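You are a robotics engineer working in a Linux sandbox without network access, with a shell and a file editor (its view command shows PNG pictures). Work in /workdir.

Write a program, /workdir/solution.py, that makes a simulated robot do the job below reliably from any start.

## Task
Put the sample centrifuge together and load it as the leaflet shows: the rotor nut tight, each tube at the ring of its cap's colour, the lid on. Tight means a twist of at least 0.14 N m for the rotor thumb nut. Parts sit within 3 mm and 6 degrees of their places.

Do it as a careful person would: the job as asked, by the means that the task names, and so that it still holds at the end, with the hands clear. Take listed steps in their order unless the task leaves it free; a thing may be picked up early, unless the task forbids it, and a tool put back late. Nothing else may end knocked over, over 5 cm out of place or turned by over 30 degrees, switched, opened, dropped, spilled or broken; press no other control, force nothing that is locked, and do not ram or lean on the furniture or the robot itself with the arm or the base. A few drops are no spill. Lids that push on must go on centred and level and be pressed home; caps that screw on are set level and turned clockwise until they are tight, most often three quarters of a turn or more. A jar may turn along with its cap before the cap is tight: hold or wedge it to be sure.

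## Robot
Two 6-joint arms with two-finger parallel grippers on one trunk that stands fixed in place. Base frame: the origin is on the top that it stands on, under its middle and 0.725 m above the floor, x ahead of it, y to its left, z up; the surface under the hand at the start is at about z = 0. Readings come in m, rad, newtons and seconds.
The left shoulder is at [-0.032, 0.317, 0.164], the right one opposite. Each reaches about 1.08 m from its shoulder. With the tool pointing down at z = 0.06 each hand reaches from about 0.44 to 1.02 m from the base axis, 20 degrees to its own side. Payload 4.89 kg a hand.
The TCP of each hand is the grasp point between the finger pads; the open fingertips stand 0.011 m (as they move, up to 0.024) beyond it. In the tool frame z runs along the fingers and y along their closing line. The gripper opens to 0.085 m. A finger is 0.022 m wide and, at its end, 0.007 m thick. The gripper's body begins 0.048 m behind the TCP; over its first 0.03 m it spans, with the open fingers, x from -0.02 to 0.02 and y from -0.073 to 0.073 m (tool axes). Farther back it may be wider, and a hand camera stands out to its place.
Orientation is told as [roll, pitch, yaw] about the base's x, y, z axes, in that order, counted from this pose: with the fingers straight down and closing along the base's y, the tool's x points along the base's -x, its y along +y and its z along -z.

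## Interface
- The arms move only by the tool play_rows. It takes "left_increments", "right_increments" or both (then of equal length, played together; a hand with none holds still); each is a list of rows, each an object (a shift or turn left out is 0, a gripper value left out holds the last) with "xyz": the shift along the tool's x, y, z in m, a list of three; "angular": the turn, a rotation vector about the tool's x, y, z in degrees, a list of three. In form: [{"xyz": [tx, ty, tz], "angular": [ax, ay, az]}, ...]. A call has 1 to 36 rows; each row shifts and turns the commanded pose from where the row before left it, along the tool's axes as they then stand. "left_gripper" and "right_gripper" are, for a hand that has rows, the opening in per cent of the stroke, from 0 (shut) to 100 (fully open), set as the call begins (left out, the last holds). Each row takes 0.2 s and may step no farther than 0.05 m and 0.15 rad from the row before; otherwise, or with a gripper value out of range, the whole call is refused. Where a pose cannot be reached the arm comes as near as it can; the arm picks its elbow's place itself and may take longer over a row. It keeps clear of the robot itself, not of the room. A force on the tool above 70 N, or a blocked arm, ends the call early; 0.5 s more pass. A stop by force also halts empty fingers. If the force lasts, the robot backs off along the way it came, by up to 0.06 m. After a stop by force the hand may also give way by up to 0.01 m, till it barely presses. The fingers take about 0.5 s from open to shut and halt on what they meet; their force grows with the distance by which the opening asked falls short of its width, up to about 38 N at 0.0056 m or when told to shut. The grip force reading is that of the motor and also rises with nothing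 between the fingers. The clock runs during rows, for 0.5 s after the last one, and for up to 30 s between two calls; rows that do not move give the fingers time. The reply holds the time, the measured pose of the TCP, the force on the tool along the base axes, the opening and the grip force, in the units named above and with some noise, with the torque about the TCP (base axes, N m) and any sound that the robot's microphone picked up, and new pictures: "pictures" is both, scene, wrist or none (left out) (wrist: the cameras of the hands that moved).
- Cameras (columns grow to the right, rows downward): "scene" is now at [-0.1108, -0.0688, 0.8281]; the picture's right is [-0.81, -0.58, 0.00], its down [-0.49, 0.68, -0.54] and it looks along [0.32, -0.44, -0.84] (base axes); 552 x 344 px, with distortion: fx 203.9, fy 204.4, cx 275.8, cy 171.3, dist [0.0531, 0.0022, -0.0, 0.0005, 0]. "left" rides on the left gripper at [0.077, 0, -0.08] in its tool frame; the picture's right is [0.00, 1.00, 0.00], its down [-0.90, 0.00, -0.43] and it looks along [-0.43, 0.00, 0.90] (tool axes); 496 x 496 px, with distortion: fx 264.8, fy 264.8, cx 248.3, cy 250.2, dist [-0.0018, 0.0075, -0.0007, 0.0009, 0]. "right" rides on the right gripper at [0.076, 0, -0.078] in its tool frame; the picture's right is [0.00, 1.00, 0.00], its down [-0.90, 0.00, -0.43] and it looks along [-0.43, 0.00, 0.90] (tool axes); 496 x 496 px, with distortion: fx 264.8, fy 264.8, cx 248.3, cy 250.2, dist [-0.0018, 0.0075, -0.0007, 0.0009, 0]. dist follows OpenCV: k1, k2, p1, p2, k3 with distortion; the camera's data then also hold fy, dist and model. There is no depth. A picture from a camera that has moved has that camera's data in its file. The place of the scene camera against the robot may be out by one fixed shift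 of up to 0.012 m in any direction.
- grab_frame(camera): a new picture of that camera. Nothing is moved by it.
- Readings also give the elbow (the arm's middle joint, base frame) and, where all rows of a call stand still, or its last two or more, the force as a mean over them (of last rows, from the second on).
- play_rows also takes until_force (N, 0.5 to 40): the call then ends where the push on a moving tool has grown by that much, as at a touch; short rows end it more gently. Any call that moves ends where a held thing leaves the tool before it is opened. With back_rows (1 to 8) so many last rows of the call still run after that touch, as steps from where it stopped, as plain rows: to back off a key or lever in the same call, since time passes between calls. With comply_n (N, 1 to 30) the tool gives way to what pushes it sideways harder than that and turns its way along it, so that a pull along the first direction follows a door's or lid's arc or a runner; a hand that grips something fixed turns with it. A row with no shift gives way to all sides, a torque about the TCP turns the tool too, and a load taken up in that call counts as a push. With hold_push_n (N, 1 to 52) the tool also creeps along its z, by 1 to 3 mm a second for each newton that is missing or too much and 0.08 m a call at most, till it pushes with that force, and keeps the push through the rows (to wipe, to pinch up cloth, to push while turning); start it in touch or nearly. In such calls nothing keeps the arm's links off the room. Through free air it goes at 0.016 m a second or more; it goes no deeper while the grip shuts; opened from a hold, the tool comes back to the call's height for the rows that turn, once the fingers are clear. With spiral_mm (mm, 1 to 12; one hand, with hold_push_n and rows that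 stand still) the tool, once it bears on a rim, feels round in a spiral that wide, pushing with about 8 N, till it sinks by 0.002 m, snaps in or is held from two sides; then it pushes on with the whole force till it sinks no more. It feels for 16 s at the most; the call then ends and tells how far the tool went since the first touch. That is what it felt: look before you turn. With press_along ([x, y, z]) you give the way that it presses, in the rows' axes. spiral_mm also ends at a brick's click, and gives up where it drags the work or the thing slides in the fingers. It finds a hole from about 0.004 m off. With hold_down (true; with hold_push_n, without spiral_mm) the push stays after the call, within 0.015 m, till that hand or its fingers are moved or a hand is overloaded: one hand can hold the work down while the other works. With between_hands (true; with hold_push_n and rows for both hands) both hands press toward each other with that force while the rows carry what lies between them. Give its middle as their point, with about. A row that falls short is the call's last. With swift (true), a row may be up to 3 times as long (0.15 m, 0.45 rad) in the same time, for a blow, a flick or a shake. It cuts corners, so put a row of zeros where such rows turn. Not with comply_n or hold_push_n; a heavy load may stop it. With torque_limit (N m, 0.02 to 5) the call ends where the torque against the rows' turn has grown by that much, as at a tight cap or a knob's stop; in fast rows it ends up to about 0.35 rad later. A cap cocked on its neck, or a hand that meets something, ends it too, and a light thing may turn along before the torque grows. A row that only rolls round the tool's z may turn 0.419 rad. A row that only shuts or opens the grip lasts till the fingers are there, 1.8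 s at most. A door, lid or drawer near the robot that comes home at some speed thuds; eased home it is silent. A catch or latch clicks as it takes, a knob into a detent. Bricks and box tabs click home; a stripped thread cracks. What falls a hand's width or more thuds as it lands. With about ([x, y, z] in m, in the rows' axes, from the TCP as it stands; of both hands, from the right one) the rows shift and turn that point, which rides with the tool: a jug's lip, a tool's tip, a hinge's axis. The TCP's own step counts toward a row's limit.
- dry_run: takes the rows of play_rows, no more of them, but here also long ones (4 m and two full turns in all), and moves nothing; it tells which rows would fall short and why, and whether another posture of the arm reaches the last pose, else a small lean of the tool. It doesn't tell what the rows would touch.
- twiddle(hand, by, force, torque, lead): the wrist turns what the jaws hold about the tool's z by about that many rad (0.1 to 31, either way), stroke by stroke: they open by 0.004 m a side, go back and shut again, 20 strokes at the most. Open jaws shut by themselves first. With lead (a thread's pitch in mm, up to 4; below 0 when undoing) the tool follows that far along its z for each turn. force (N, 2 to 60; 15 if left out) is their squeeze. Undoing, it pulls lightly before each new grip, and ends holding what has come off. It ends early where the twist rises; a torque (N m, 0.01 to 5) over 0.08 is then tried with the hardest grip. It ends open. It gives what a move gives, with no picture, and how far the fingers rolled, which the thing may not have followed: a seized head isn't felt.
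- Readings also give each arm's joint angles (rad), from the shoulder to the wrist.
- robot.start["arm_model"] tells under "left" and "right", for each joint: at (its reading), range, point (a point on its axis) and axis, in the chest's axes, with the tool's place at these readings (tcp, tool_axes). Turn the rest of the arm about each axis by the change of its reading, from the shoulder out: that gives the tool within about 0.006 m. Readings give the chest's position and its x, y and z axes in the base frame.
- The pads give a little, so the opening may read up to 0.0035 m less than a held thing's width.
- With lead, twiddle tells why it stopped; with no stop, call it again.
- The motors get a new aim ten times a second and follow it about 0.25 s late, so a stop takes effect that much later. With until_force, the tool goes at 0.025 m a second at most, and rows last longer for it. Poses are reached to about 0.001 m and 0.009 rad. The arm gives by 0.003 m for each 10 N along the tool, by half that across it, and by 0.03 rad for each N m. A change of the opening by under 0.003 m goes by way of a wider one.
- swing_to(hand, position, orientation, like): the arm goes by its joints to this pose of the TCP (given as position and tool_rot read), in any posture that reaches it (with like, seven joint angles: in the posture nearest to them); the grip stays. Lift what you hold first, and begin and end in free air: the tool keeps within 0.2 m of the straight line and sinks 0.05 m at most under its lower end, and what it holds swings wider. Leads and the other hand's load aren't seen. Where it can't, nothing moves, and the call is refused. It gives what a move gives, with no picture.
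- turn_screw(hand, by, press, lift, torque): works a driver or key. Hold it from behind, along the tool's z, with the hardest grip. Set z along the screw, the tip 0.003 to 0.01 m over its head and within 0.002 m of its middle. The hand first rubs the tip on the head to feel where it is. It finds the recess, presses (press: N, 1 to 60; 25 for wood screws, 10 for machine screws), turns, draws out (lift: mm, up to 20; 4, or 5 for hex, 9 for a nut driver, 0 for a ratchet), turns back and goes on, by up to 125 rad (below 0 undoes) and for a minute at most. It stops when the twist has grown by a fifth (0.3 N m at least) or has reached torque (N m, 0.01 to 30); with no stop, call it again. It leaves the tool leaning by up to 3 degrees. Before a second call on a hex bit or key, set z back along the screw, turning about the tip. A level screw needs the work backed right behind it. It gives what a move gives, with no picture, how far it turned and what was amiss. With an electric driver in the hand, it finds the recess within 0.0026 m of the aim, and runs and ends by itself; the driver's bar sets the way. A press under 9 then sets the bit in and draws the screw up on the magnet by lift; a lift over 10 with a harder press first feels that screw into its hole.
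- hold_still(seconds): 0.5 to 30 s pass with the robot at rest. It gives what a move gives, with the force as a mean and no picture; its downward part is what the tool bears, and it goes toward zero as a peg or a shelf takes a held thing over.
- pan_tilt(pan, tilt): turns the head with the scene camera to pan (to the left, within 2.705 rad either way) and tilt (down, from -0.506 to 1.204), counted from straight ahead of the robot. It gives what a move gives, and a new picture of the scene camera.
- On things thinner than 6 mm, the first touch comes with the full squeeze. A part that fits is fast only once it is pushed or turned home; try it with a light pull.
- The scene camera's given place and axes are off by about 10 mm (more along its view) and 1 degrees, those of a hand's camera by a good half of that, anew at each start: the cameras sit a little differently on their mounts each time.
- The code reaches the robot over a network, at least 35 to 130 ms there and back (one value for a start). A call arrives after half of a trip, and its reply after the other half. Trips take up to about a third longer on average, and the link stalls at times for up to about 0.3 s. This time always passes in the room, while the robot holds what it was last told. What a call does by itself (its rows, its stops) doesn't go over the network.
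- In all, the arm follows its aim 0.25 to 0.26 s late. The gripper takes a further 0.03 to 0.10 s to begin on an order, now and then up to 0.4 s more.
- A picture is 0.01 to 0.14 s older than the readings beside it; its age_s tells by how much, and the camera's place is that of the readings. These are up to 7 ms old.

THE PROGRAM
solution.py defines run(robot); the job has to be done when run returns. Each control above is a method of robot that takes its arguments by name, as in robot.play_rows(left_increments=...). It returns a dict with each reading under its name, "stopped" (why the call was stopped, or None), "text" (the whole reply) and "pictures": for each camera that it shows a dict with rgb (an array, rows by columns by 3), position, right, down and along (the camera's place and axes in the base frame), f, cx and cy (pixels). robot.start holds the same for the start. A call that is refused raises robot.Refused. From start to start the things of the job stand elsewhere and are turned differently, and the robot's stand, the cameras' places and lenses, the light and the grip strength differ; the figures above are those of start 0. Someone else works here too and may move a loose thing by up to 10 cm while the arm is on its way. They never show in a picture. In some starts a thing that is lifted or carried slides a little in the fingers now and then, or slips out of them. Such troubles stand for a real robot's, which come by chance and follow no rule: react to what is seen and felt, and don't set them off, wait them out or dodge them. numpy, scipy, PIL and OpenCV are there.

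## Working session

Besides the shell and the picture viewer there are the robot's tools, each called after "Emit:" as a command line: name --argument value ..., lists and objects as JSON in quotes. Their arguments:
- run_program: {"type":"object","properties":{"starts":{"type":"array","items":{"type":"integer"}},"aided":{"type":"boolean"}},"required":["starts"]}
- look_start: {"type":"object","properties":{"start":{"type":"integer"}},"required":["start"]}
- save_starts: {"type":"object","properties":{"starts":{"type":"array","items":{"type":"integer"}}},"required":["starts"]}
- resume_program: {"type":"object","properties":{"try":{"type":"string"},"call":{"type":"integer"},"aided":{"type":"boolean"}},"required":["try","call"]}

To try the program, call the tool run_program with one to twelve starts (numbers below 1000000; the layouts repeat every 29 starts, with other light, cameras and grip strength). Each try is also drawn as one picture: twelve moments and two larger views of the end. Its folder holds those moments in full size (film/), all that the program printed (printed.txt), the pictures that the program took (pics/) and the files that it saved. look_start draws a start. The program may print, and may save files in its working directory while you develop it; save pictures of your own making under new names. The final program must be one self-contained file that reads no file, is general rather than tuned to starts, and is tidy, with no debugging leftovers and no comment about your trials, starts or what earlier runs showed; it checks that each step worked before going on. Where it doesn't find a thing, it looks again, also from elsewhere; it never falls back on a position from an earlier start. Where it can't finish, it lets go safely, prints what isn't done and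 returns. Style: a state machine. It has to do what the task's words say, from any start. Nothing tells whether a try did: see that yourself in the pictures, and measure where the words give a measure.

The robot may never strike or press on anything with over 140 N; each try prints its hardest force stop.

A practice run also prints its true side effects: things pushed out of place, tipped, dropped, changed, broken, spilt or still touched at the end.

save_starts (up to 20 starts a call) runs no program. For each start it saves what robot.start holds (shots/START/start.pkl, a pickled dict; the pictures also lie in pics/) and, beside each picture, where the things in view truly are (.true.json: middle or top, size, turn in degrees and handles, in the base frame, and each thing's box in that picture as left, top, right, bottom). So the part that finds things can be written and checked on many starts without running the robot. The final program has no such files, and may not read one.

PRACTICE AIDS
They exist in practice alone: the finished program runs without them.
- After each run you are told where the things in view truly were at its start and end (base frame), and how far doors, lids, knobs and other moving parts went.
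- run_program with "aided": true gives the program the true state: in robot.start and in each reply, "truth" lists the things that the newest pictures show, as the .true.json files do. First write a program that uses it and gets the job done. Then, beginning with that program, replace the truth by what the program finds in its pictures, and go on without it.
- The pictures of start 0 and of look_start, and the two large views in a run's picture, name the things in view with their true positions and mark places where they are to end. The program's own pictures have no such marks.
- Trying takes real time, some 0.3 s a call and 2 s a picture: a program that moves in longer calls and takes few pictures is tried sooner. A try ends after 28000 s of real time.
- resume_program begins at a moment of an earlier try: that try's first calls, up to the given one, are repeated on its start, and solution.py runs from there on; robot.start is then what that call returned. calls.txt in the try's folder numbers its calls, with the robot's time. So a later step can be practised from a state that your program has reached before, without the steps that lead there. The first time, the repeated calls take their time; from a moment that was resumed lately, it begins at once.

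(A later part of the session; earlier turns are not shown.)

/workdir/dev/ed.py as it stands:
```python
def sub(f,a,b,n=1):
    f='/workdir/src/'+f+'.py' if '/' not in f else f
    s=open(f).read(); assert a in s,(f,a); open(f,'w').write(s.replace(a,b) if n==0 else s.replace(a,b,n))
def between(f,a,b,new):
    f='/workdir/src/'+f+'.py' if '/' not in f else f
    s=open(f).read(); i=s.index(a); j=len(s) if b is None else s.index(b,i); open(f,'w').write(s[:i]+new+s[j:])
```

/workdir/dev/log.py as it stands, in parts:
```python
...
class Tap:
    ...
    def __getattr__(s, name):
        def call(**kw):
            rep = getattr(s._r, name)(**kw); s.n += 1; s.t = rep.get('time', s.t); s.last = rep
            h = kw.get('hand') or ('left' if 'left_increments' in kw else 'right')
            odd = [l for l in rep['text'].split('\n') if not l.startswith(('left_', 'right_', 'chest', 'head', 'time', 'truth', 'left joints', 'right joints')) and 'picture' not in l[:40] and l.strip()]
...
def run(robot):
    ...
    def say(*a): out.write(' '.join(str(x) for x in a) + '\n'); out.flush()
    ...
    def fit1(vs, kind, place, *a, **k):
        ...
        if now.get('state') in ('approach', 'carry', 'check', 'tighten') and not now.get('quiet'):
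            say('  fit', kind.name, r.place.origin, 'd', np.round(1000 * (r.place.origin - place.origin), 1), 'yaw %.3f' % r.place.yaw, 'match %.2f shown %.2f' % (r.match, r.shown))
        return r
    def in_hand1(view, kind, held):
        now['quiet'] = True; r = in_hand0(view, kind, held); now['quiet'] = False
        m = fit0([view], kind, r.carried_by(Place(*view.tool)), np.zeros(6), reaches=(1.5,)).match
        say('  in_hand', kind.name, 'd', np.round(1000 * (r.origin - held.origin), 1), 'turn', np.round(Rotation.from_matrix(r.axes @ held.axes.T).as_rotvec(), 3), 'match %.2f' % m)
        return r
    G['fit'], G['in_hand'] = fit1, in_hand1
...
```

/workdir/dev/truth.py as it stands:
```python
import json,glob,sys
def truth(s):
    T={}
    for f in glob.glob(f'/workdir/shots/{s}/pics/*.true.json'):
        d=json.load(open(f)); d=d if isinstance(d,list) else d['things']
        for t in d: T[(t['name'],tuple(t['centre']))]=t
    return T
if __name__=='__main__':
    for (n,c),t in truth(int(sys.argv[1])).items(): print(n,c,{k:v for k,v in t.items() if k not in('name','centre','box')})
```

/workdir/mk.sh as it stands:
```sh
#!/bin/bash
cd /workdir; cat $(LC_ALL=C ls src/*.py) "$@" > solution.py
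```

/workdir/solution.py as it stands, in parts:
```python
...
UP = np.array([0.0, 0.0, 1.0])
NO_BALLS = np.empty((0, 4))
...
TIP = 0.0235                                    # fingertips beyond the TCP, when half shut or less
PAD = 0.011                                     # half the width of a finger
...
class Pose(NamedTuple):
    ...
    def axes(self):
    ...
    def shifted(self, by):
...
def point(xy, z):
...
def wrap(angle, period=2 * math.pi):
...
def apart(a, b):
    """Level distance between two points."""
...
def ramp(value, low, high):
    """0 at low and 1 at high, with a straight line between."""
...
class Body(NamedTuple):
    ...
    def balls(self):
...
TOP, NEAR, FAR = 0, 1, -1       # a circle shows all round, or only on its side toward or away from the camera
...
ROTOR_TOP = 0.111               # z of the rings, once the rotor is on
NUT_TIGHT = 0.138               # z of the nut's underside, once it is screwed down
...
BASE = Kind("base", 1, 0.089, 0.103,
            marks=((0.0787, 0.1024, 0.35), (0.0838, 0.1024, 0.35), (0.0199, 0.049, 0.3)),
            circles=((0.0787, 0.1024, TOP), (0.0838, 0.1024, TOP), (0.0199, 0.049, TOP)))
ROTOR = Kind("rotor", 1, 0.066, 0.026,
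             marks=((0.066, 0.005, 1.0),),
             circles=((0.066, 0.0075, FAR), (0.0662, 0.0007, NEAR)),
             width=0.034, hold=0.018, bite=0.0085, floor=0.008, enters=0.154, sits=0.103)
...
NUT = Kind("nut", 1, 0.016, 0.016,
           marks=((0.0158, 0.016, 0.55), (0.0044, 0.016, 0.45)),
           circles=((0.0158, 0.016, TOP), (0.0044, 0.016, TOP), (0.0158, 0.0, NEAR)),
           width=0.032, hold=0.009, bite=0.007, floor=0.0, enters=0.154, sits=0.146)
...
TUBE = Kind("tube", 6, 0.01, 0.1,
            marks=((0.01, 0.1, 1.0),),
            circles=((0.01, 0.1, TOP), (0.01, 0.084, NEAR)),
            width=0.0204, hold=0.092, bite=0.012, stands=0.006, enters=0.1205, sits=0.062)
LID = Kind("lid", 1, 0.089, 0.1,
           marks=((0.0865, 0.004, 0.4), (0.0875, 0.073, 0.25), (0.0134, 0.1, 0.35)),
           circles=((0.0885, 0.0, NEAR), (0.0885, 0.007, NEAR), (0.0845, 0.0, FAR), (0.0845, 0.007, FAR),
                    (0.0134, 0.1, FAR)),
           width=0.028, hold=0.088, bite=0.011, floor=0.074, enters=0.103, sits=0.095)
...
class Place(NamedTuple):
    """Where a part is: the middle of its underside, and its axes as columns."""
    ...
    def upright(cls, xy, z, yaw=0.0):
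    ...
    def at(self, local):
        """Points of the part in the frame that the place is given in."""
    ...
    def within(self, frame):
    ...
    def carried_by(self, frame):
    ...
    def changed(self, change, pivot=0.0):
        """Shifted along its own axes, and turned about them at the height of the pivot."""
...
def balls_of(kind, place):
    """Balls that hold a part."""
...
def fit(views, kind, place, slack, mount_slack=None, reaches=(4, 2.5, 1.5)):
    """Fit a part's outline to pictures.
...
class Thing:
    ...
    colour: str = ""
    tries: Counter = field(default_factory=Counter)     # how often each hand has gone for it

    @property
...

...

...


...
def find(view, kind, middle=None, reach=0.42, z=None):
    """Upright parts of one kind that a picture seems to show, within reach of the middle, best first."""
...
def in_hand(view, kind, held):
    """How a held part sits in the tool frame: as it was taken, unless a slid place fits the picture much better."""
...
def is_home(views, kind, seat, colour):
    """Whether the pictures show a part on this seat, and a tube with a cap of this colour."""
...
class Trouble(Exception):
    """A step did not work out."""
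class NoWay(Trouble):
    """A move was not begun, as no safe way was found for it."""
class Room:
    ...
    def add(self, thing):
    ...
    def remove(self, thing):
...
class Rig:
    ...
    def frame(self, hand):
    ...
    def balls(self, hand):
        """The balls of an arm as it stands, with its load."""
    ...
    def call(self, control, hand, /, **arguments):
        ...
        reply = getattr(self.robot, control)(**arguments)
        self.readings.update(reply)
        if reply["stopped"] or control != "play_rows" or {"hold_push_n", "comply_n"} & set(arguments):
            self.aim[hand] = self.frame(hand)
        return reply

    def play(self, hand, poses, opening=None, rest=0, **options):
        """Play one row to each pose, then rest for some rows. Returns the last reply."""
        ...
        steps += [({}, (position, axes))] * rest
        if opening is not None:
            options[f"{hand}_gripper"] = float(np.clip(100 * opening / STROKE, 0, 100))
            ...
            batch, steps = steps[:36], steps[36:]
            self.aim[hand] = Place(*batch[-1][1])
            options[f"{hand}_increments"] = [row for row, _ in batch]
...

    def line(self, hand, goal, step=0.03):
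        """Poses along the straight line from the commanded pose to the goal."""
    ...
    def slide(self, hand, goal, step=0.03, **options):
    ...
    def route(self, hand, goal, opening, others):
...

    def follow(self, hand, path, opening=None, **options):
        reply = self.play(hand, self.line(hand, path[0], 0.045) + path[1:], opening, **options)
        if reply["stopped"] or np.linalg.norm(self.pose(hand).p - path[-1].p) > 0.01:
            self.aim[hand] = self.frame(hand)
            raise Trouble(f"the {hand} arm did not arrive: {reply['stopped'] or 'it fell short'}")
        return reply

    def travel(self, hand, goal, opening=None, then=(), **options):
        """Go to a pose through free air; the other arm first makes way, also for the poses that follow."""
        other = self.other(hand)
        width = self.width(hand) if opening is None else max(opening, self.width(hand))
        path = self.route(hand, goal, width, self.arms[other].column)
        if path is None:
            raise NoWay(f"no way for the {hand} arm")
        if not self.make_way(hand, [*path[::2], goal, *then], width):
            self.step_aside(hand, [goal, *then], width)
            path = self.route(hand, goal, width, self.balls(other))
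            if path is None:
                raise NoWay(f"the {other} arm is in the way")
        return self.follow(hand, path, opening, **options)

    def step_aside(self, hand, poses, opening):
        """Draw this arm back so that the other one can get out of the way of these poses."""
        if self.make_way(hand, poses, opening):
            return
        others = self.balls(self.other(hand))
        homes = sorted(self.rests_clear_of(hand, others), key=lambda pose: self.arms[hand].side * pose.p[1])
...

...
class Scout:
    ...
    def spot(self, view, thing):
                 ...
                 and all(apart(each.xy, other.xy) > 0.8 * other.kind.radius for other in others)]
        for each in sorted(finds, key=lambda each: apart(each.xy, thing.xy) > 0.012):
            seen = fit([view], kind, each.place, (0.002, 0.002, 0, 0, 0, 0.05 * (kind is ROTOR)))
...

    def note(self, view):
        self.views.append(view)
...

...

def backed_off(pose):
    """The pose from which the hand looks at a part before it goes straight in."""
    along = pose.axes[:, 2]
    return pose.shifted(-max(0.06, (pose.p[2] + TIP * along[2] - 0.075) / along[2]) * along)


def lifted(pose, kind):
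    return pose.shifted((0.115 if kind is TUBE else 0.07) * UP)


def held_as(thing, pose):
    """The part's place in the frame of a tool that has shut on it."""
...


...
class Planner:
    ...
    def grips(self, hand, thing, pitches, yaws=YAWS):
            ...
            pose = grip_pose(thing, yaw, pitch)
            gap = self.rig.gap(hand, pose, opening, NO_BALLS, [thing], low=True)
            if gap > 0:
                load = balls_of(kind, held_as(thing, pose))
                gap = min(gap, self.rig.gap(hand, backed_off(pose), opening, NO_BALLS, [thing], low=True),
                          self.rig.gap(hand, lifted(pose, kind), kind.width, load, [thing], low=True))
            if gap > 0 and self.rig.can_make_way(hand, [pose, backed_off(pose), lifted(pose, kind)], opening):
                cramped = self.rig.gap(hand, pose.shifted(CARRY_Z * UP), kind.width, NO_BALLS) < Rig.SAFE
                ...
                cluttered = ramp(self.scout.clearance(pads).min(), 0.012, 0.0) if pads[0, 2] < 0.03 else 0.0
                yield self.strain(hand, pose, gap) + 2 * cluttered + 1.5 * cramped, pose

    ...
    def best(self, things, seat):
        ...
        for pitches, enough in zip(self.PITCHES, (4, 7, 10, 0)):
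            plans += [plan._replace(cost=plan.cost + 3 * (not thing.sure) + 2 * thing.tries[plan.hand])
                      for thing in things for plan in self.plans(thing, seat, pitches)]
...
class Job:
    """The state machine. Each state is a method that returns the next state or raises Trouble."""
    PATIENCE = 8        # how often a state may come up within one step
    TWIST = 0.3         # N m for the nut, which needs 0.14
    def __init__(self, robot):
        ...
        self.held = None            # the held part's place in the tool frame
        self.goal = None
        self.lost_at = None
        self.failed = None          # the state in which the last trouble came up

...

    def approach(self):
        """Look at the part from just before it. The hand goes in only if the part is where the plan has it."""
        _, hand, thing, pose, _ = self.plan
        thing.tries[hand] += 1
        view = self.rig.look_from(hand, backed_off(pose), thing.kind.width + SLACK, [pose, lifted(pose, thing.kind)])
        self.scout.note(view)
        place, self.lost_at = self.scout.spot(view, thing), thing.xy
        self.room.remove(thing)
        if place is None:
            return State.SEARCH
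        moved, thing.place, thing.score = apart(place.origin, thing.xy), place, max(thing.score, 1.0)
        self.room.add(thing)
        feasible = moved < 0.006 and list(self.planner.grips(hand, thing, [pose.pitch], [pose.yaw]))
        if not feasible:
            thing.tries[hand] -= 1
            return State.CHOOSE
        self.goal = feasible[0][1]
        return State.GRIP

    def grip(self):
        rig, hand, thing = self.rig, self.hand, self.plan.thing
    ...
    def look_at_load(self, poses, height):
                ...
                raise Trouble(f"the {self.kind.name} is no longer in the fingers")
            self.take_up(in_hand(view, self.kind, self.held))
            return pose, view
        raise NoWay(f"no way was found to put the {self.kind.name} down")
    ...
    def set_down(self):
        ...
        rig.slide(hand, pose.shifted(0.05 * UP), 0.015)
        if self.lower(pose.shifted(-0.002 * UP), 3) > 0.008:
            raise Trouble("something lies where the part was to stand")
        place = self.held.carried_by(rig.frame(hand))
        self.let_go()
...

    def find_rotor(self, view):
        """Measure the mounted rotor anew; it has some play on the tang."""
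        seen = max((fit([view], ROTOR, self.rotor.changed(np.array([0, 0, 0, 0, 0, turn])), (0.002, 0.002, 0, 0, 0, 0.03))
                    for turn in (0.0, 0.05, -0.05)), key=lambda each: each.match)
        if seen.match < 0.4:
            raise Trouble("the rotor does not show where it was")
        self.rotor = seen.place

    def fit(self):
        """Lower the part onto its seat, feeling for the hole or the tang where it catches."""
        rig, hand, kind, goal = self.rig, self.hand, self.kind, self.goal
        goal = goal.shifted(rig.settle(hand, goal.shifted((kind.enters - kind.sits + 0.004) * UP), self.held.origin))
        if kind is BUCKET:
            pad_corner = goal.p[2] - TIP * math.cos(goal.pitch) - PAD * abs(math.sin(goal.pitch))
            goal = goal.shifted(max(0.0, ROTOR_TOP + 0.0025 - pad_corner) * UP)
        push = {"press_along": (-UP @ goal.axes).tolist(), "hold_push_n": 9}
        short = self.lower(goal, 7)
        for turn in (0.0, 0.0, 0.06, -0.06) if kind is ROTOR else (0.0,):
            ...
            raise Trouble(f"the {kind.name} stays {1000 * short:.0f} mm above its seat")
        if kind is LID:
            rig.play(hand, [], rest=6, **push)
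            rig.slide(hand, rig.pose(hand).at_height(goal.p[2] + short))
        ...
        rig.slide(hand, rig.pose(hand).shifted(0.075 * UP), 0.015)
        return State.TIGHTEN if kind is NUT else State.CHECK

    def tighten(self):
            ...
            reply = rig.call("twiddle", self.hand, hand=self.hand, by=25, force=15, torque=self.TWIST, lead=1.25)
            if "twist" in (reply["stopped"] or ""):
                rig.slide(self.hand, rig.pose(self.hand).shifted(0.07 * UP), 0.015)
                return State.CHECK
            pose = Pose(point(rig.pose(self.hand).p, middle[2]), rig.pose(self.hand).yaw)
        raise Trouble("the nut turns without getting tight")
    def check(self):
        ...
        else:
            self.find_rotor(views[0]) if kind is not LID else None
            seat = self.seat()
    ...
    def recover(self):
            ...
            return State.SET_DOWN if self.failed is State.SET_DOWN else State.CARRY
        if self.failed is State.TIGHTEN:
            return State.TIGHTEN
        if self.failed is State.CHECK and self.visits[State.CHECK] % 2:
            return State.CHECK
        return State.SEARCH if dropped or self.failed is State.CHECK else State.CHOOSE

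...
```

```bash
cd /workdir/dev; python3 - <<'E'
from ed import *
sub('ca_parts','''marks=((0.0787, 0.1024, 0.35), (0.0838, 0.1024, 0.35), (0.0199, 0.049, 0.3)),
            circles=((0.0787, 0.1024, TOP), (0.0838, 0.1024, TOP), (0.0199, 0.049, TOP)))''','''marks=((0.0781, 0.103, 0.35), (0.0835, 0.103, 0.35), (0.0199, 0.049, 0.3)),
            circles=((0.0779, 0.1032, TOP), (0.0832, 0.1032, TOP), (0.0198, 0.0488, TOP)))''')
sub('ca_parts','((0.066, 0.0075, FAR), (0.0662, 0.0007, NEAR))','((0.0659, 0.0079, FAR), (0.0661, 0.0008, NEAR))')
sub('cc_find','    tries: Counter = field(default_factory=Counter)     # how often each hand has gone for it\n','    failures: list = field(default_factory=list)        # the grips (hand, pose) that did not work\n')
# --- rig
sub('d_room','''        self.readings.update(reply)
''','''        self.readings.update(reply)
        if "out of reach" in reply["text"]:
            reply["stopped"] = reply["stopped"] or "out of reach"
''')
between('d_room','    def play(self','        if opening is not None:','''    def rows(self, hand, poses):
        """A row for the step to each pose, each with the place that it leads to."""
        places = [self.aim[hand], *(Place(pose.p, pose.axes) for pose in poses)]
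        steps = [place.within(before) for before, place in zip(places, places[1:])]
        return [({"xyz": step.origin.tolist(), "angular": Rotation.from_matrix(step.axes).as_rotvec(True).tolist()}, place)
                for step, place in zip(steps, places[1:])]

    def reaches(self, hand, poses):
        """Whether the controller finds all of these poses within reach, and clear of the robot itself."""
        rows = [row for row, _ in self.rows(hand, poses[::-math.ceil(len(poses) / 36)][::-1])]
        try:
            return "would fall short" not in self.robot.dry_run(**{f"{hand}_increments": rows})["text"]
        except self.robot.Refused:
            return True

    def play(self, hand, poses, opening=None, rest=0, **options):
        """Play one row to each pose, then rest for some rows. Returns the last reply."""
        steps = self.rows(hand, poses)
        steps += [({}, steps[-1][1] if steps else self.aim[hand])] * rest
''')
sub('d_room',"self.aim[hand] = Place(*batch[-1][1])","self.aim[hand] = batch[-1][1]")
between('d_room','    def follow(','    def step_aside','''    def follow(self, hand, path, opening=None, **options):
        reply = self.play(hand, self.line(hand, path[0], 0.045) + path[1:], opening, **options)
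        miss = np.linalg.norm(self.pose(hand).p - path[-1].p)
        if miss > 0.006:
            self.aim[hand] = self.frame(hand)
        if reply["stopped"] or miss > 0.012:
            raise Trouble(f"the {hand} arm did not arrive: {reply['stopped'] or 'it fell short'}")
        return reply

    def travel(self, hand, goal, opening=None, then=(), **options):
        """Go to a pose through free air; the other arm first makes way, also for the poses that follow."""
        other = self.other(hand)
        width = self.width(hand) if opening is None else max(opening, self.width(hand))
        path = self.route(hand, goal, width, self.arms[other].column)
        if path is None:
            raise NoWay(f"no way for the {hand} arm")
        if not self.make_way(hand, [*path[::2], goal, *then], width):
            self.step_aside(hand, [goal, *then], width)
            path = self.route(hand, goal, width, self.balls(other))
            if path is None:
                raise NoWay(f"the {other} arm is in the way")
        if not self.reaches(hand, [*path, *then]):
            raise NoWay(f"the {hand} arm would fall short")
        return self.follow(hand, path, opening, **options)

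''')
# --- scout
between('f_scout','        for each in sorted(finds','    def note','''        slack = (0.002, 0.002, 0, 0, 0, 0.05 * (kind is ROTOR))
        if kind is not ROTOR and not any(apart(each.xy, thing.xy) <= 0.012 for each in finds):
            changes = np.pad(np.mgrid[-0.005:0.0051:0.001, -0.005:0.0051:0.001].reshape(2, -1).T, ((0, 0), (0, 4)))
            seen = best_fit(view, kind, thing.place, changes, slack)
            if seen.match > 0.65:
                return seen.place
        for each in sorted(finds, key=lambda each: apart(each.xy, thing.xy) > 0.012):
            seen = fit([view], kind, each.place, slack)
            stayed = apart(each.xy, thing.xy) <= 0.012
            if seen.match > 0.4 if stayed else seen.match > 0.6 and each.score > 0.45:
                return seen.place
        return None

''')
# --- planner
between('g_plan','def backed_off','def held_as','''def backed_off(pose):
    """The pose from which the hand looks at a part before it comes straight down."""
    return pose.shifted(0.07 * UP)


def lifted(pose, kind):
    return pose.shifted((0.115 if kind is TUBE else 0.07) * UP)


''')
between('g_plan','            gap = self.rig.gap(hand, pose, opening, NO_BALLS','            if gap > 0 and self.rig.can','''            gap = self.rig.gap(hand, pose, opening, NO_BALLS, [thing], low=True)
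            if gap > 0:
                load = balls_of(kind, held_as(thing, pose))
                gap = min(gap, self.rig.gap(hand, lifted(pose, kind), opening, load, [thing], low=True),
                          self.rig.gap(hand, pose.shifted(0.035 * UP), opening, NO_BALLS, [thing], low=True))
''')
sub('g_plan','[pose, backed_off(pose), lifted(pose, kind)]','[pose, lifted(pose, kind)]')
sub('g_plan','''                yield self.strain(hand, pose, gap) + 2 * cluttered + 1.5 * cramped, pose''','''                failures = sum(1 + 8 * ramp(math.hypot(wrap(yaw - failed.yaw), 2 * (pitch - failed.pitch)), 0.6, 0.0)
                               for side, failed in thing.failures if side == hand)
                yield self.strain(hand, pose, gap) + 2 * cluttered + 1.5 * cramped + failures, pose''')
sub('g_plan',' + 2 * thing.tries[plan.hand])',')')
# --- job
sub('h_job','PATIENCE = 8 ','PATIENCE = 12')
between('h_job','    def approach(self)','    def grip(self)','''    def approach(self):
        """Look at the part from just above it. The hand goes in only if the part is where the plan has it."""
        _, hand, thing, pose, _ = self.plan
        view = self.rig.look_from(hand, backed_off(pose), thing.kind.width + SLACK, [pose, lifted(pose, thing.kind)])
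        self.scout.note(view)
        place, self.lost_at = self.scout.spot(view, thing), thing.xy
        self.room.remove(thing)
        if place is None:
            return State.SEARCH
        moved, thing.place, thing.score = apart(place.origin, thing.xy), place, max(thing.score, 1.0)
        self.room.add(thing)
        feasible = moved < 0.006 and list(self.planner.grips(hand, thing, [pose.pitch], [pose.yaw]))
        if not feasible:
            return State.CHOOSE
        self.goal = feasible[0][1]
        return State.GRIP

''')
sub('h_job','''            self.take_up(in_hand(view, self.kind, self.held))
''','''            seen = in_hand(view, self.kind, self.held)
            if seen.match > 0.4:
                self.take_up(seen.place)
            elif height == CARRY_Z:
                raise Trouble(f"the {self.kind.name} does not show as it was taken")
''')
sub('h_job','''        if self.lower(pose.shifted(-0.002 * UP), 3) > 0.008:
            raise Trouble("something lies where the part was to stand")
''','''        spare = min(0.03, fingertip_z(pose) - 0.001)
        if self.lower(pose.shifted(-spare * UP), 3) - spare > 0.01:
            raise Trouble("something lies where the part was to stand")
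''')
sub('g_plan','def backed_off','''def fingertip_z(pose):
    """Height of the lowest corner of the fingers."""
    return pose.p[2] - TIP * math.cos(pose.pitch) - PAD * abs(math.sin(pose.pitch))


def backed_off''')
between('h_job','            pad_corner =','        push = {','''            goal = goal.shifted(max(0.0, ROTOR_TOP + 0.0025 - fingertip_z(goal)) * UP)
''')
between('h_job','    def find_rotor','    def fit(self)','''    def find_rotor(self, view):
        """Measure the mounted rotor anew; it has some play on the tang, and the centrifuge may have been moved."""
        def measured(guess):
            return max((fit([view], ROTOR, guess.changed(np.array([0, 0, 0, 0, 0, turn])), (0.002, 0.002, 0, 0, 0, 0.03))
                        for turn in (0.0, 0.05, -0.05)), key=lambda each: each.match)

        seen = measured(self.rotor)
        if seen.match < 0.4:
            moved = [measured(Place.upright(thing.xy, ROTOR.sits, self.rotor.yaw + wrap(thing.place.yaw - self.rotor.yaw, math.pi)))
                     for thing in find(view, ROTOR, self.rotor.origin, 0.13, ROTOR.sits)[:1]]
            if not moved or moved[0].match < 0.6:
                raise Trouble("the rotor does not show where it was")
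            seen = moved[0]
        self.rotor = seen.place
        self.room.base.place = self.room.base.place._replace(origin=point(seen.place.origin, 0.0))

''')
sub('h_job','        return State.TIGHTEN if kind is NUT else State.CHECK\n','        self.tight = False\n        return State.CHECK\n')
sub('h_job','        self.goal = None\n','        self.goal = None\n        self.tight = False          # whether the nut has taken the twist\n')
sub('h_job','''            if "twist" in (reply["stopped"] or ""):
                rig.slide(self.hand, rig.pose(self.hand).shifted(0.07 * UP), 0.015)
                return State.CHECK
''','''            if rig.width(self.hand) < NUT.width:
                raise Trouble("the nut is not between the fingers")
            if "twist" in (reply["stopped"] or ""):
                rig.slide(self.hand, rig.pose(self.hand).shifted(0.07 * UP), 0.015)
                self.tight, self.visits[State.CHECK] = True, 0
                return State.CHECK
''')
between('h_job','            self.find_rotor(views[0]) if','        if kind is LID:\n            self.room.add','''            if kind is not LID:
                self.find_rotor(views[0])
            heights = [kind.sits] if kind is not NUT else [NUT_TIGHT] if self.tight else np.linspace(NUT.sits, NUT_TIGHT, 3)
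            home = any(is_home(views, kind, Place.upright(self.seat().origin, z), self.colour) for z in heights)
        if not home:
            self.tight = False
            raise Trouble(f"the {kind.name} does not show in its place")
        if kind is NUT and not self.tight:
            return State.TIGHTEN
''')
sub('h_job','''        if self.failed is State.TIGHTEN:
            return State.TIGHTEN
        if self.failed is State.CHECK and self.visits[State.CHECK] % 2:
            return State.CHECK
''','''        if self.failed is State.TIGHTEN or self.failed is State.CHECK and self.visits[State.CHECK] % 2:
            return State.CHECK
        if self.failed in (State.APPROACH, State.GRIP):
            self.plan.thing.failures.append((self.hand, self.plan.pose))
''')
sub('/workdir/dev/log.py',"""        m = fit0([view], kind, r.carried_by(Place(*view.tool)), np.zeros(6), reaches=(1.5,)).match
        say('  in_hand', kind.name, 'd', np.round(1000 * (r.origin - held.origin), 1), 'turn', np.round(Rotation.from_matrix(r.axes @ held.axes.T).as_rotvec(), 3), 'match %.2f' % m)
""","""        d = np.round(1000 * (r.place.at(kind.hold * UP) - held.at(kind.hold * UP)), 1); turn = np.round(Rotation.from_matrix(r.place.axes @ held.axes.T).as_rotvec(), 3)
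        say('  in_hand', kind.name, 'd', d, 'turn', turn, 'match %.2f' % r.match)
        if np.abs(d).max() > 2.5 or np.abs(turn).max() > 0.05: print(f'#{tap.n} slid', kind.name, d, turn[1], '%.2f' % r.match)
""")
sub('/workdir/dev/log.py',"""            h = kw.get('hand')""","""            if name == 'dry_run':
                s.n -= 0
                if 'short' in rep['text']: s._out.write(f"    #{s.n} dry {rep['text'][:250]}\\n")
                return rep
            h = kw.get('hand')""")
sub('/workdir/dev/log.py',"say('  fit', kind.name,","if kind is not ROTOR or r.match < 0.7 or now.get('step') == 'rotor': say('  fit', kind.name,")
E
cd ..; ./mk.sh dev/log.py; python3 -m pyflakes solution.py 2>/dev/null | head; cat dev/t12.py | head -40
```

```text
# offline planner test on layouts with whole truth
from load import *
import time
from truth import truth
NAMES={'rotor':ROTOR,'clamp washer':WASHER,'rotor thumb nut':NUT,'steel bucket':BUCKET,'dome lid':LID,'red capped tube':TUBE,'blue capped tube':TUBE,'yellow capped tube':TUBE}
class R: pass
for s,views,T,wall in surveys():
    if len(sys.argv)>1 and str(s) not in sys.argv[1:]: continue
    r=R(); r.start=pickle.load(open(f'/workdir/shots/{s}/start.pkl','rb'))
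    job=Job(r); room=job.room
    b=([c for n,c in T if n=='centrifuge base']+[(.33,round(wall+.55,2))])[0]
    room.base=Thing(BASE,Place.upright(b,0,math.pi/2),1); room.wall=b[1]-.548; room.back=b[0]+.39; room.clutter=.045; job.rig.stops=None
    for (n,c),t in T.items():
        if n in NAMES:
            k=NAMES[n]
            if not any(x.kind is k and apart(x.xy,c)<0.01 for x in room.things): room.add(Thing(k,Place.upright(c,k.stands,math.radians(t['yaw'])),1,n.split()[0] if k is TUBE else ''))
    M=pickle.load(open('/workdir/dev/mounts2.pkl','rb'))
    for h,v in views:
        v.hand=h; v.remount(M[s,h]) if (s,h) in M else None; job.scout.note(v)
    job.rotor=Place.upright(b,.103,math.pi/2); job.ring_colours=['red','red','yellow','yellow','blue','blue']
    out=[]; t0=time.time()
    while job.steps:
        try:
            p=job.planner.best(job.candidates(),job.seat()); o=f'{job.kind.name[:2]}:{p.hand[0]}{p.pose.pitch or ""}({p.cost:.1f})'
            room.remove(p.thing)
            if not p.direct:
                sp=next(job.planner.set_downs(p.hand,job.kind,held_as(p.thing,p.pose),job.seat()),None)
                o+='>'+('NOSPOT' if sp is None else '%.2f,%.2f'%tuple(sp.p[:2]))
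        except (Trouble,IndexError) as e: o=f'{job.kind.name[:2]}:FAIL'
        out.append(o); job.steps.pop(0)
    print(s,b[:2],' '.join(out),'%.0fs'%(time.time()-t0))
    if len(sys.argv)>1: cv2.imwrite('/workdir/m.png',np.clip(job.scout.bare[::-1,::-1]*3000,0,255).astype(np.uint8))
    if len(sys.argv)>1: print('  left:',[(t.kind.name,t.xy) for t in room.things])
```

```bash
cd /workdir/dev; sed -i "s/v.hand=h; v.remount(M\[s,h\]) if (s,h) in M else None/v.hand=h; v.remount(np.array(M[s,h])) if (s,h) in M else None/" t12.py; (python3 t12.py 0 1 3 4 5 9 | grep -v "^  left" > /tmp/a.txt &  python3 t12.py 2 11 13 19 20 21 22 23 | grep -v "^  left" > /tmp/b.txt; wait); cat /tmp/a.txt /tmp/b.txt | sed 's/(\([0-3]\)\.[0-9])//g'
```

```text
0 (0.33, -0.54) ro:r0.35(6.1) wa:l-0.17(9.5)>0.34,-0.38 nu:r bu:r bu:r bu:r bu:r bu:r bu:r0.17 tu:r tu:r tu:r tu:r tu:r tu:r li:r 21s
1 (0.331, -0.44) ro:r0.17 wa:r0.68(11.2)>0.42,-0.81 nu:r bu:r0.17(4.1) bu:r bu:r bu:r bu:r0.44(9.3)>0.12,-0.63 bu:r0.52(9.7)>0.48,-0.49 tu:r0.17 tu:r tu:r tu:r tu:r tu:r li:r 26s
3 (0.23, 0.01) ro:r wa:l0.6(10.5)>0.36,-0.13 nu:l0.6(10.7)>0.36,-0.14 bu:l bu:r bu:r bu:l bu:r0.26(5.4) bu:r-0.26(16.1) tu:l tu:r tu:r tu:l tu:l tu:l li:l 31s
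4 (0.33, -0.44) ro:r0.35(6.0) wa:r nu:r bu:r0.17(4.1) bu:r bu:r bu:r bu:r0.17 bu:r0.35(4.9) tu:r0.17 tu:r tu:r tu:r tu:r tu:r li:r 25s
5 (0.28, 0.01) ro:l wa:l nu:l0.35 bu:r bu:r bu:l bu:l bu:l bu:l tu:l tu:r tu:r tu:l tu:l tu:l li:l 38s
9 (0.33, -0.34) ro:r wa:r nu:r bu:r bu:r bu:r bu:r bu:l0.17(5.4) bu:r-0.35(7.7) tu:r tu:r tu:r tu:r tu:r tu:r li:r 25s
11 (0.33, -0.34) ro:r wa:r nu:r bu:r bu:r bu:r bu:r bu:r0.17(4.5) bu:r0.35(4.9) tu:r tu:r tu:r tu:r tu:r tu:r li:r 16s
13 (0.33, np.float64(0.01)) ro:r wa:l-0.35(5.8) nu:l0.17 bu:l bu:r bu:r bu:r bu:l bu:l tu:r tu:r tu:r tu:l tu:l tu:r li:l 27s
19 (0.33, np.float64(0.02)) ro:l wa:r nu:l0.35 bu:r bu:r bu:l bu:l bu:l0.17 bu:l-0.35(8.8) tu:r tu:r tu:r tu:l tu:l tu:l li:l 29s
20 (0.33, -0.54) ro:r wa:r0.17 nu:r bu:r bu:r bu:r bu:r bu:r0.17 bu:r-0.35(8.8) tu:r tu:r tu:r tu:r tu:r tu:r li:r 13s
21 (0.33, -0.14) ro:r wa:r nu:l bu:r bu:r bu:r bu:r bu:r0.17 bu:r-0.35(9.2) tu:r tu:r tu:r tu:r tu:r tu:r li:l 27s
22 (0.33, -0.44) ro:r wa:r0.68(18.8)>0.40,-0.27 nu:r bu:r0.17(4.1) bu:r bu:r bu:r0.17 bu:r-0.17(4.1) bu:r0.35(5.0) tu:r0.17 tu:r tu:r tu:r tu:r tu:r li:r 19s
23 (0.33, -0.54) ro:r wa:r nu:r bu:r bu:r bu:r bu:r bu:r bu:r0.35(5.0) tu:r tu:r tu:r tu:r tu:r tu:r li:r 13s
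```

Emit:
run_program --starts '[32,51,35,36,37,39]' --aided true

```text
start 32: the program ran to its end; ended at 1034 s after 342 calls; force stops 0; side effects: none; picture: runs/022_start32/film.png
truly, at the start (base frame, m): rotor middle [0.175, 0.233, 0.013], turned -85.0 degrees; clamp washer middle [0.196, 0.433, 0.005], turned 66.0 degrees; steel bucket middle [0.089, -0.001, 0.032], turned -105.0 degrees; red capped tube middle [0.293, -0.253, 0.056], turned -84.0 degrees; steel bucket middle [0.366, -0.235, 0.032], turned 133.0 degrees; blue capped tube middle [0.279, -0.131, 0.056], turned -84.0 degrees; steel bucket middle [0.203, -0.298, 0.032], turned -150.0 degrees; yellow capped tube middle [0.284, -0.172, 0.056], turned -84.0 degrees; steel bucket middle [0.198, -0.178, 0.032], turned 34.0 degrees; red capped tube middle [0.302, -0.335, 0.056], turned -84.0 degrees; steel bucket middle [0.406, -0.366, 0.032], turned 103.0 degrees; blue capped tube middle [0.288, -0.212, 0.056], turned -84.0 degrees; steel bucket middle [0.221, -0.395, 0.032], turned 163.0 degrees; yellow capped tube middle [0.297, -0.294, 0.056], turned -84.0 degrees; dome lid middle [0.388, 0.266, 0.05], turned -93.0 degrees; rotor thumb nut middle [0.173, 0.366, 0.008], turned 41.0 degrees
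truly, at the end (base frame, m): rotor middle [0.23, 0.01, 0.116], turned -90.0 degrees; clamp washer middle [0.23, 0.01, 0.134], turned -87.0 degrees; steel bucket middle [0.207, -0.03, 0.09], turned 76.0 degrees; red capped tube middle [0.184, 0.01, 0.112], turned 171.0 degrees; steel bucket middle [0.184, 0.01, 0.09], turned -62.0 degrees; blue capped tube middle [0.254, 0.051, 0.112], turned 6.0 degrees; steel bucket middle [0.254, -0.03, 0.09], turned -133.0 degrees; yellow capped tube middle [0.253, -0.03, 0.112], turned -69.0 degrees; steel bucket middle [0.276, 0.011, 0.09], turned 106.0 degrees; red capped tube middle [0.275, 0.011, 0.112], turned -8.0 degrees; steel bucket middle [0.207, 0.05, 0.09], turned -126.0 degrees; blue capped tube middle [0.207, -0.029, 0.112], turned -143.0 degrees; steel bucket middle [0.254, 0.051, 0.09], turned 169.0 degrees; yellow capped tube middle [0.207, 0.05, 0.112], turned 37.0 degrees; dome lid middle [0.231, 0.01, 0.145], turned -138.0 degrees; rotor thumb nut middle [0.23, 0.01, 0.146], turned 42.0 degrees
calibrate: the left arm did not arrive: out of reach
approach: the left arm would fall short
Done: the centrifuge is loaded and shut.
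calls 342 time 1034.1 pics 76 cpu 146

start 51: the program ran to its end; ended at 284 s after 88 calls; force stops 0; side effects: none; picture: runs/022_start51/film.png
truly, at the start (base frame, m): rotor middle [0.283, -0.225, 0.013], turned 163.0 degrees; steel bucket middle [0.133, -0.885, 0.032], turned -177.0 degrees; red capped tube middle [0.336, -0.75, 0.056], turned -97.0 degrees; steel bucket middle [0.158, -0.601, 0.032], turned -165.0 degrees; blue capped tube middle [0.351, -0.628, 0.056], turned -97.0 degrees; steel bucket middle [0.485, -0.537, 0.032], turned -64.0 degrees; yellow capped tube middle [0.346, -0.669, 0.056], turned -97.0 degrees; steel bucket middle [0.409, -0.659, 0.032], turned -170.0 degrees; red capped tube middle [0.327, -0.832, 0.056], turned -97.0 degrees; steel bucket middle [0.444, -0.608, 0.032], turned -23.0 degrees; blue capped tube middle [0.341, -0.709, 0.056], turned -97.0 degrees; steel bucket middle [0.097, -0.779, 0.032], turned 68.0 degrees; yellow capped tube middle [0.332, -0.791, 0.056], turned -97.0 degrees; dome lid middle [0.527, -0.123, 0.05], turned 174.0 degrees; rotor thumb nut middle [0.296, -0.098, 0.008], turned 86.0 degrees; lentils jar middle [0.688, -0.055, 0.048], turned -90.0 degrees
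truly, at the end (base frame, m): rotor middle [0.33, -0.44, 0.116], turned 89.0 degrees; clamp washer middle [0.15, -0.487, 0.005], turned 14.0 degrees; steel bucket middle [0.133, -0.885, 0.032], turned -177.0 degrees; red capped tube middle [0.336, -0.75, 0.056], turned -97.0 degrees; steel bucket middle [0.158, -0.601, 0.032], turned -165.0 degrees; blue capped tube middle [0.351, -0.628, 0.056], turned -97.0 degrees; steel bucket middle [0.485, -0.537, 0.032], turned -64.0 degrees; yellow capped tube middle [0.346, -0.669, 0.056], turned -97.0 degrees; steel bucket middle [0.409, -0.659, 0.032], turned -170.0 degrees; red capped tube middle [0.327, -0.832, 0.056], turned -97.0 degrees; steel bucket middle [0.444, -0.608, 0.032], turned -23.0 degrees; blue capped tube middle [0.341, -0.709, 0.056], turned -97.0 degrees; steel bucket middle [0.097, -0.779, 0.032], turned 68.0 degrees; yellow capped tube middle [0.332, -0.791, 0.056], turned -97.0 degrees; dome lid middle [0.527, -0.123, 0.05], turned 174.0 degrees; rotor thumb nut middle [0.296, -0.098, 0.008], turned 86.0 degrees
approach: the right arm would fall short
approach: the right arm would fall short
approach: the right arm would fall short
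approach: the right arm would fall short
approach: the right arm would fall short
approach: the right arm would fall short
approach: the right arm would fall short
approach: the right arm would fall short
approach: the right arm would fall short
approach: the right arm would fall short
grip: the fingers met something on their way to the washer
approach: the right arm would fall short
Not done: washer, nut, bucket 1, bucket 2, bucket 3, bucket 4, bucket 5, bucket 6, tube 1, tube 2, tube 3, tube 4, tube 5, tube 6, lid
calls 88 time 283.7 pics 26 cpu 101

start 35: the program ran to its end; ended at 712 s after 191 calls; force stops 0; side effects: none; picture: runs/022_start35/film.png
truly, at the start (base frame, m): rotor middle [0.252, 0.235, 0.013], turned -76.0 degrees; clamp washer middle [0.157, -0.083, 0.005], turned 144.0 degrees; steel bucket middle [0.292, -0.457, 0.032], turned 129.0 degrees; red capped tube middle [0.368, -0.263, 0.056], turned -104.0 degrees; steel bucket middle [0.461, -0.081, 0.032], turned 31.0 degrees; blue capped tube middle [0.398, -0.144, 0.056], turned -104.0 degrees; steel bucket middle [0.468, -0.32, 0.032], turned -143.0 degrees; yellow capped tube middle [0.388, -0.184, 0.056], turned -104.0 degrees; steel bucket middle [0.146, -0.171, 0.032], turned 117.0 degrees; red capped tube middle [0.347, -0.343, 0.056], turned -104.0 degrees; steel bucket middle [0.432, -0.403, 0.032], turned -1.0 degrees; blue capped tube middle [0.378, -0.223, 0.056], turned -104.0 degrees; steel bucket middle [0.197, -0.271, 0.032], turned -51.0 degrees; yellow capped tube middle [0.357, -0.303, 0.056], turned -104.0 degrees; dome lid middle [0.48, 0.245, 0.05], turned -90.0 degrees; rotor thumb nut middle [0.403, 0.381, 0.008], turned 129.0 degrees
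truly, at the end (base frame, m): rotor middle [0.33, 0.01, 0.116], turned -88.0 degrees; clamp washer middle [0.33, 0.01, 0.134], turned -153.0 degrees; steel bucket middle [0.334, -0.407, 0.012], turned -131.0 degrees; red capped tube middle [0.368, -0.263, 0.056], turned -104.0 degrees; steel bucket middle [0.355, -0.029, 0.09], turned 165.0 degrees; blue capped tube middle [0.398, -0.144, 0.056], turned -104.0 degrees; steel bucket middle [0.377, 0.012, 0.09], turned -143.0 degrees; yellow capped tube middle [0.388, -0.184, 0.056], turned -104.0 degrees; steel bucket middle [0.283, 0.009, 0.09], turned 11.0 degrees; red capped tube middle [0.347, -0.343, 0.056], turned -104.0 degrees; steel bucket middle [0.351, 0.052, 0.09], turned -1.0 degrees; blue capped tube middle [0.378, -0.223, 0.056], turned -104.0 degrees; steel bucket middle [0.304, 0.05, 0.09], turned 150.0 degrees; yellow capped tube middle [0.357, -0.303, 0.056], turned -104.0 degrees; dome lid middle [0.48, 0.245, 0.05], turned -90.0 degrees; rotor thumb nut middle [0.33, 0.01, 0.146], turned 174.0 degrees
#54 slid rotor [ 0.1 -0.   1.1] 0.001 0.94
grip: the bucket did not come up
choose: no grip was found for the bucket
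choose: no grip was found for the bucket
choose: no grip was found for the bucket
choose: no grip was found for the bucket
choose: no grip was found for the bucket
choose: no grip was found for the bucket
choose: no grip was found for the bucket
choose: no grip was found for the bucket
choose: no grip was found for the bucket
choose: no grip was found for the bucket
choose: no grip was found for the bucket
Not done: bucket 6, tube 1, tube 2, tube 3, tube 4, tube 5, tube 6, lid
calls 191 time 712.1 pics 53 cpu 124

start 36: the program ran to its end; ended at 1420 s after 435 calls; force stops 0; side effects: none; picture: runs/022_start36/film.png
truly, at the start (base frame, m): rotor middle [0.214, 0.226, 0.013], turned -72.0 degrees; clamp washer middle [0.12, 0.09, 0.005], turned -113.0 degrees; steel bucket middle [0.124, -0.118, 0.032], turned -73.0 degrees; red capped tube middle [0.306, -0.267, 0.056], turned -83.0 degrees; steel bucket middle [0.42, -0.071, 0.032], turned 140.0 degrees; blue capped tube middle [0.292, -0.145, 0.056], turned -83.0 degrees; steel bucket middle [0.458, -0.425, 0.032], turned 94.0 degrees; yellow capped tube middle [0.296, -0.186, 0.056], turned -83.0 degrees; steel bucket middle [0.053, -0.144, 0.032], turned -70.0 degrees; red capped tube middle [0.316, -0.348, 0.056], turned -83.0 degrees; steel bucket middle [0.416, -0.262, 0.032], turned 174.0 degrees; blue capped tube middle [0.301, -0.226, 0.056], turned -83.0 degrees; steel bucket middle [0.402, -0.188, 0.032], turned -69.0 degrees; yellow capped tube middle [0.311, -0.308, 0.056], turned -83.0 degrees; dome lid middle [0.459, 0.257, 0.05], turned 176.0 degrees; rotor thumb nut middle [0.19, 0.362, 0.008], turned 12.0 degrees
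truly, at the end (base frame, m): rotor middle [0.28, 0.01, 0.116], turned -87.0 degrees; clamp washer middle [0.28, 0.01, 0.134], turned -123.0 degrees; steel bucket middle [0.306, -0.028, 0.09], turned -57.0 degrees; red capped tube middle [0.306, -0.267, 0.056], turned -83.0 degrees; steel bucket middle [0.254, 0.05, 0.09], turned -115.0 degrees; blue capped tube middle [0.292, -0.145, 0.056], turned -83.0 degrees; steel bucket middle [0.259, -0.031, 0.09], turned 45.0 degrees; yellow capped tube middle [0.296, -0.186, 0.056], turned -83.0 degrees; steel bucket middle [0.053, -0.144, 0.032], turned -70.0 degrees; red capped tube middle [0.316, -0.348, 0.056], turned -83.0 degrees; steel bucket middle [0.232, 0.008, 0.09], turned 1.0 degrees; blue capped tube middle [0.301, -0.226, 0.056], turned -83.0 degrees; steel bucket middle [0.327, 0.013, 0.09], turned -79.0 degrees; yellow capped tube middle [0.311, -0.308, 0.056], turned -83.0 degrees; dome lid middle [0.459, 0.257, 0.05], turned 176.0 degrees; rotor thumb nut middle [0.28, 0.01, 0.146], turned 72.0 degrees
#83 slid nut [-2.4 -0.2  3.8] -0.116 0.81
grip: the fingers met something on their way to the bucket
Not done: bucket 6, tube 1, tube 2, tube 3, tube 4, tube 5, tube 6, lid
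calls 435 time 1420.2 pics 139 cpu 224

start 37: the program ran to its end; ended at 925 s after 302 calls; force stops 0; side effects: none; picture: runs/022_start37/film.png
truly, at the start (base frame, m): rotor middle [0.184, 0.225, 0.013], turned -29.0 degrees; clamp washer middle [0.332, 0.412, 0.005], turned -90.0 degrees; steel bucket middle [0.185, -0.319, 0.032], turned -114.0 degrees; red capped tube middle [0.373, -0.258, 0.056], turned -86.0 degrees; steel bucket middle [0.192, 0.074, 0.032], turned -54.0 degrees; blue capped tube middle [0.364, -0.135, 0.056], turned -86.0 degrees; steel bucket middle [0.452, -0.168, 0.032], turned 150.0 degrees; yellow capped tube middle [0.367, -0.176, 0.056], turned -86.0 degrees; steel bucket middle [0.117, -0.057, 0.032], turned 44.0 degrees; red capped tube middle [0.379, -0.34, 0.056], turned -86.0 degrees; steel bucket middle [0.464, -0.226, 0.032], turned 160.0 degrees; blue capped tube middle [0.37, -0.217, 0.056], turned -86.0 degrees; steel bucket middle [0.415, -0.404, 0.032], turned 78.0 degrees; yellow capped tube middle [0.376, -0.299, 0.056], turned -86.0 degrees; dome lid middle [0.535, 0.262, 0.05], turned -90.0 degrees; rotor thumb nut middle [0.349, 0.226, 0.008], turned -136.0 degrees
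truly, at the end (base frame, m): rotor middle [0.33, 0.01, 0.116], turned -92.0 degrees; clamp washer middle [0.33, 0.01, 0.134], turned 179.0 degrees; steel bucket middle [0.305, -0.03, 0.09], turned 52.0 degrees; red capped tube middle [0.284, 0.012, 0.112], turned 2.0 degrees; steel bucket middle [0.283, 0.012, 0.09], turned 106.0 degrees; blue capped tube middle [0.306, -0.029, 0.112], turned -177.0 degrees; steel bucket middle [0.308, 0.051, 0.09], turned -105.0 degrees; yellow capped tube middle [0.351, -0.03, 0.112], turned -72.0 degrees; steel bucket middle [0.351, -0.031, 0.09], turned 149.0 degrees; red capped tube middle [0.375, 0.009, 0.112], turned -13.0 degrees; steel bucket middle [0.376, 0.009, 0.09], turned -155.0 degrees; blue capped tube middle [0.353, 0.05, 0.112], turned -43.0 degrees; steel bucket middle [0.354, 0.05, 0.09], turned 49.0 degrees; yellow capped tube middle [0.308, 0.051, 0.112], turned 33.0 degrees; dome lid middle [0.33, 0.01, 0.145], turned -135.0 degrees; rotor thumb nut middle [0.33, 0.01, 0.146], turned -116.0 degrees
Done: the centrifuge is loaded and shut.
calls 302 time 924.8 pics 69 cpu 108

start 39: the program ran to its end; ended at 963 s after 304 calls; force stops 0; side effects: none; picture: runs/022_start39/film.png
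truly, at the start (base frame, m): rotor middle [0.223, 0.162, 0.013], turned -108.0 degrees; clamp washer middle [0.191, 0.309, 0.005], turned 57.0 degrees; steel bucket middle [0.127, -0.167, 0.032], turned -152.0 degrees; red capped tube middle [0.352, -0.359, 0.056], turned -80.0 degrees; steel bucket middle [0.473, -0.293, 0.032], turned -134.0 degrees; blue capped tube middle [0.33, -0.238, 0.056], turned -80.0 degrees; steel bucket middle [0.459, -0.203, 0.032], turned -119.0 degrees; yellow capped tube middle [0.337, -0.278, 0.056], turned -80.0 degrees; steel bucket middle [0.472, -0.143, 0.032], turned -121.0 degrees; red capped tube middle [0.367, -0.439, 0.056], turned -80.0 degrees; steel bucket middle [0.445, -0.354, 0.032], turned -33.0 degrees; blue capped tube middle [0.345, -0.318, 0.056], turned -80.0 degrees; yellow capped tube middle [0.359, -0.399, 0.056], turned -80.0 degrees; dome lid middle [0.514, 0.258, 0.05], turned -77.0 degrees; rotor thumb nut middle [0.343, 0.226, 0.008], turned 54.0 degrees; centrifuge leaflet middle [0.624, -0.15, 0.133], turned -90.0 degrees
truly, at the end (base frame, m): rotor middle [0.33, -0.04, 0.116], turned -88.0 degrees; clamp washer middle [0.33, -0.039, 0.134], turned 68.0 degrees; steel bucket middle [0.376, -0.038, 0.09], turned -70.0 degrees; red capped tube middle [0.283, -0.041, 0.112], turned 178.0 degrees; steel bucket middle [0.283, -0.042, 0.09], turned 36.0 degrees; blue capped tube middle [0.352, 0.001, 0.112], turned -32.0 degrees; steel bucket middle [0.306, 0.0, 0.09], turned -44.0 degrees; yellow capped tube middle [0.306, -0.001, 0.112], turned 116.0 degrees; steel bucket middle [0.352, 0.002, 0.09], turned -59.0 degrees; red capped tube middle [0.376, -0.037, 0.112], turned -3.0 degrees;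 steel bucket middle [0.354, -0.079, 0.09], turned -75.0 degrees; blue capped tube middle [0.309, -0.08, 0.112], turned 163.0 degrees; steel bucket middle [0.309, -0.081, 0.09], turned 117.0 degrees; yellow capped tube middle [0.354, -0.078, 0.112], turned -124.0 degrees; dome lid middle [0.33, -0.04, 0.145], turned -122.0 degrees; rotor thumb nut middle [0.33, -0.04, 0.146], turned 26.0 degrees
Done: the centrifuge is loaded and shut.
calls 304 time 962.7 pics 72 cpu 126
```

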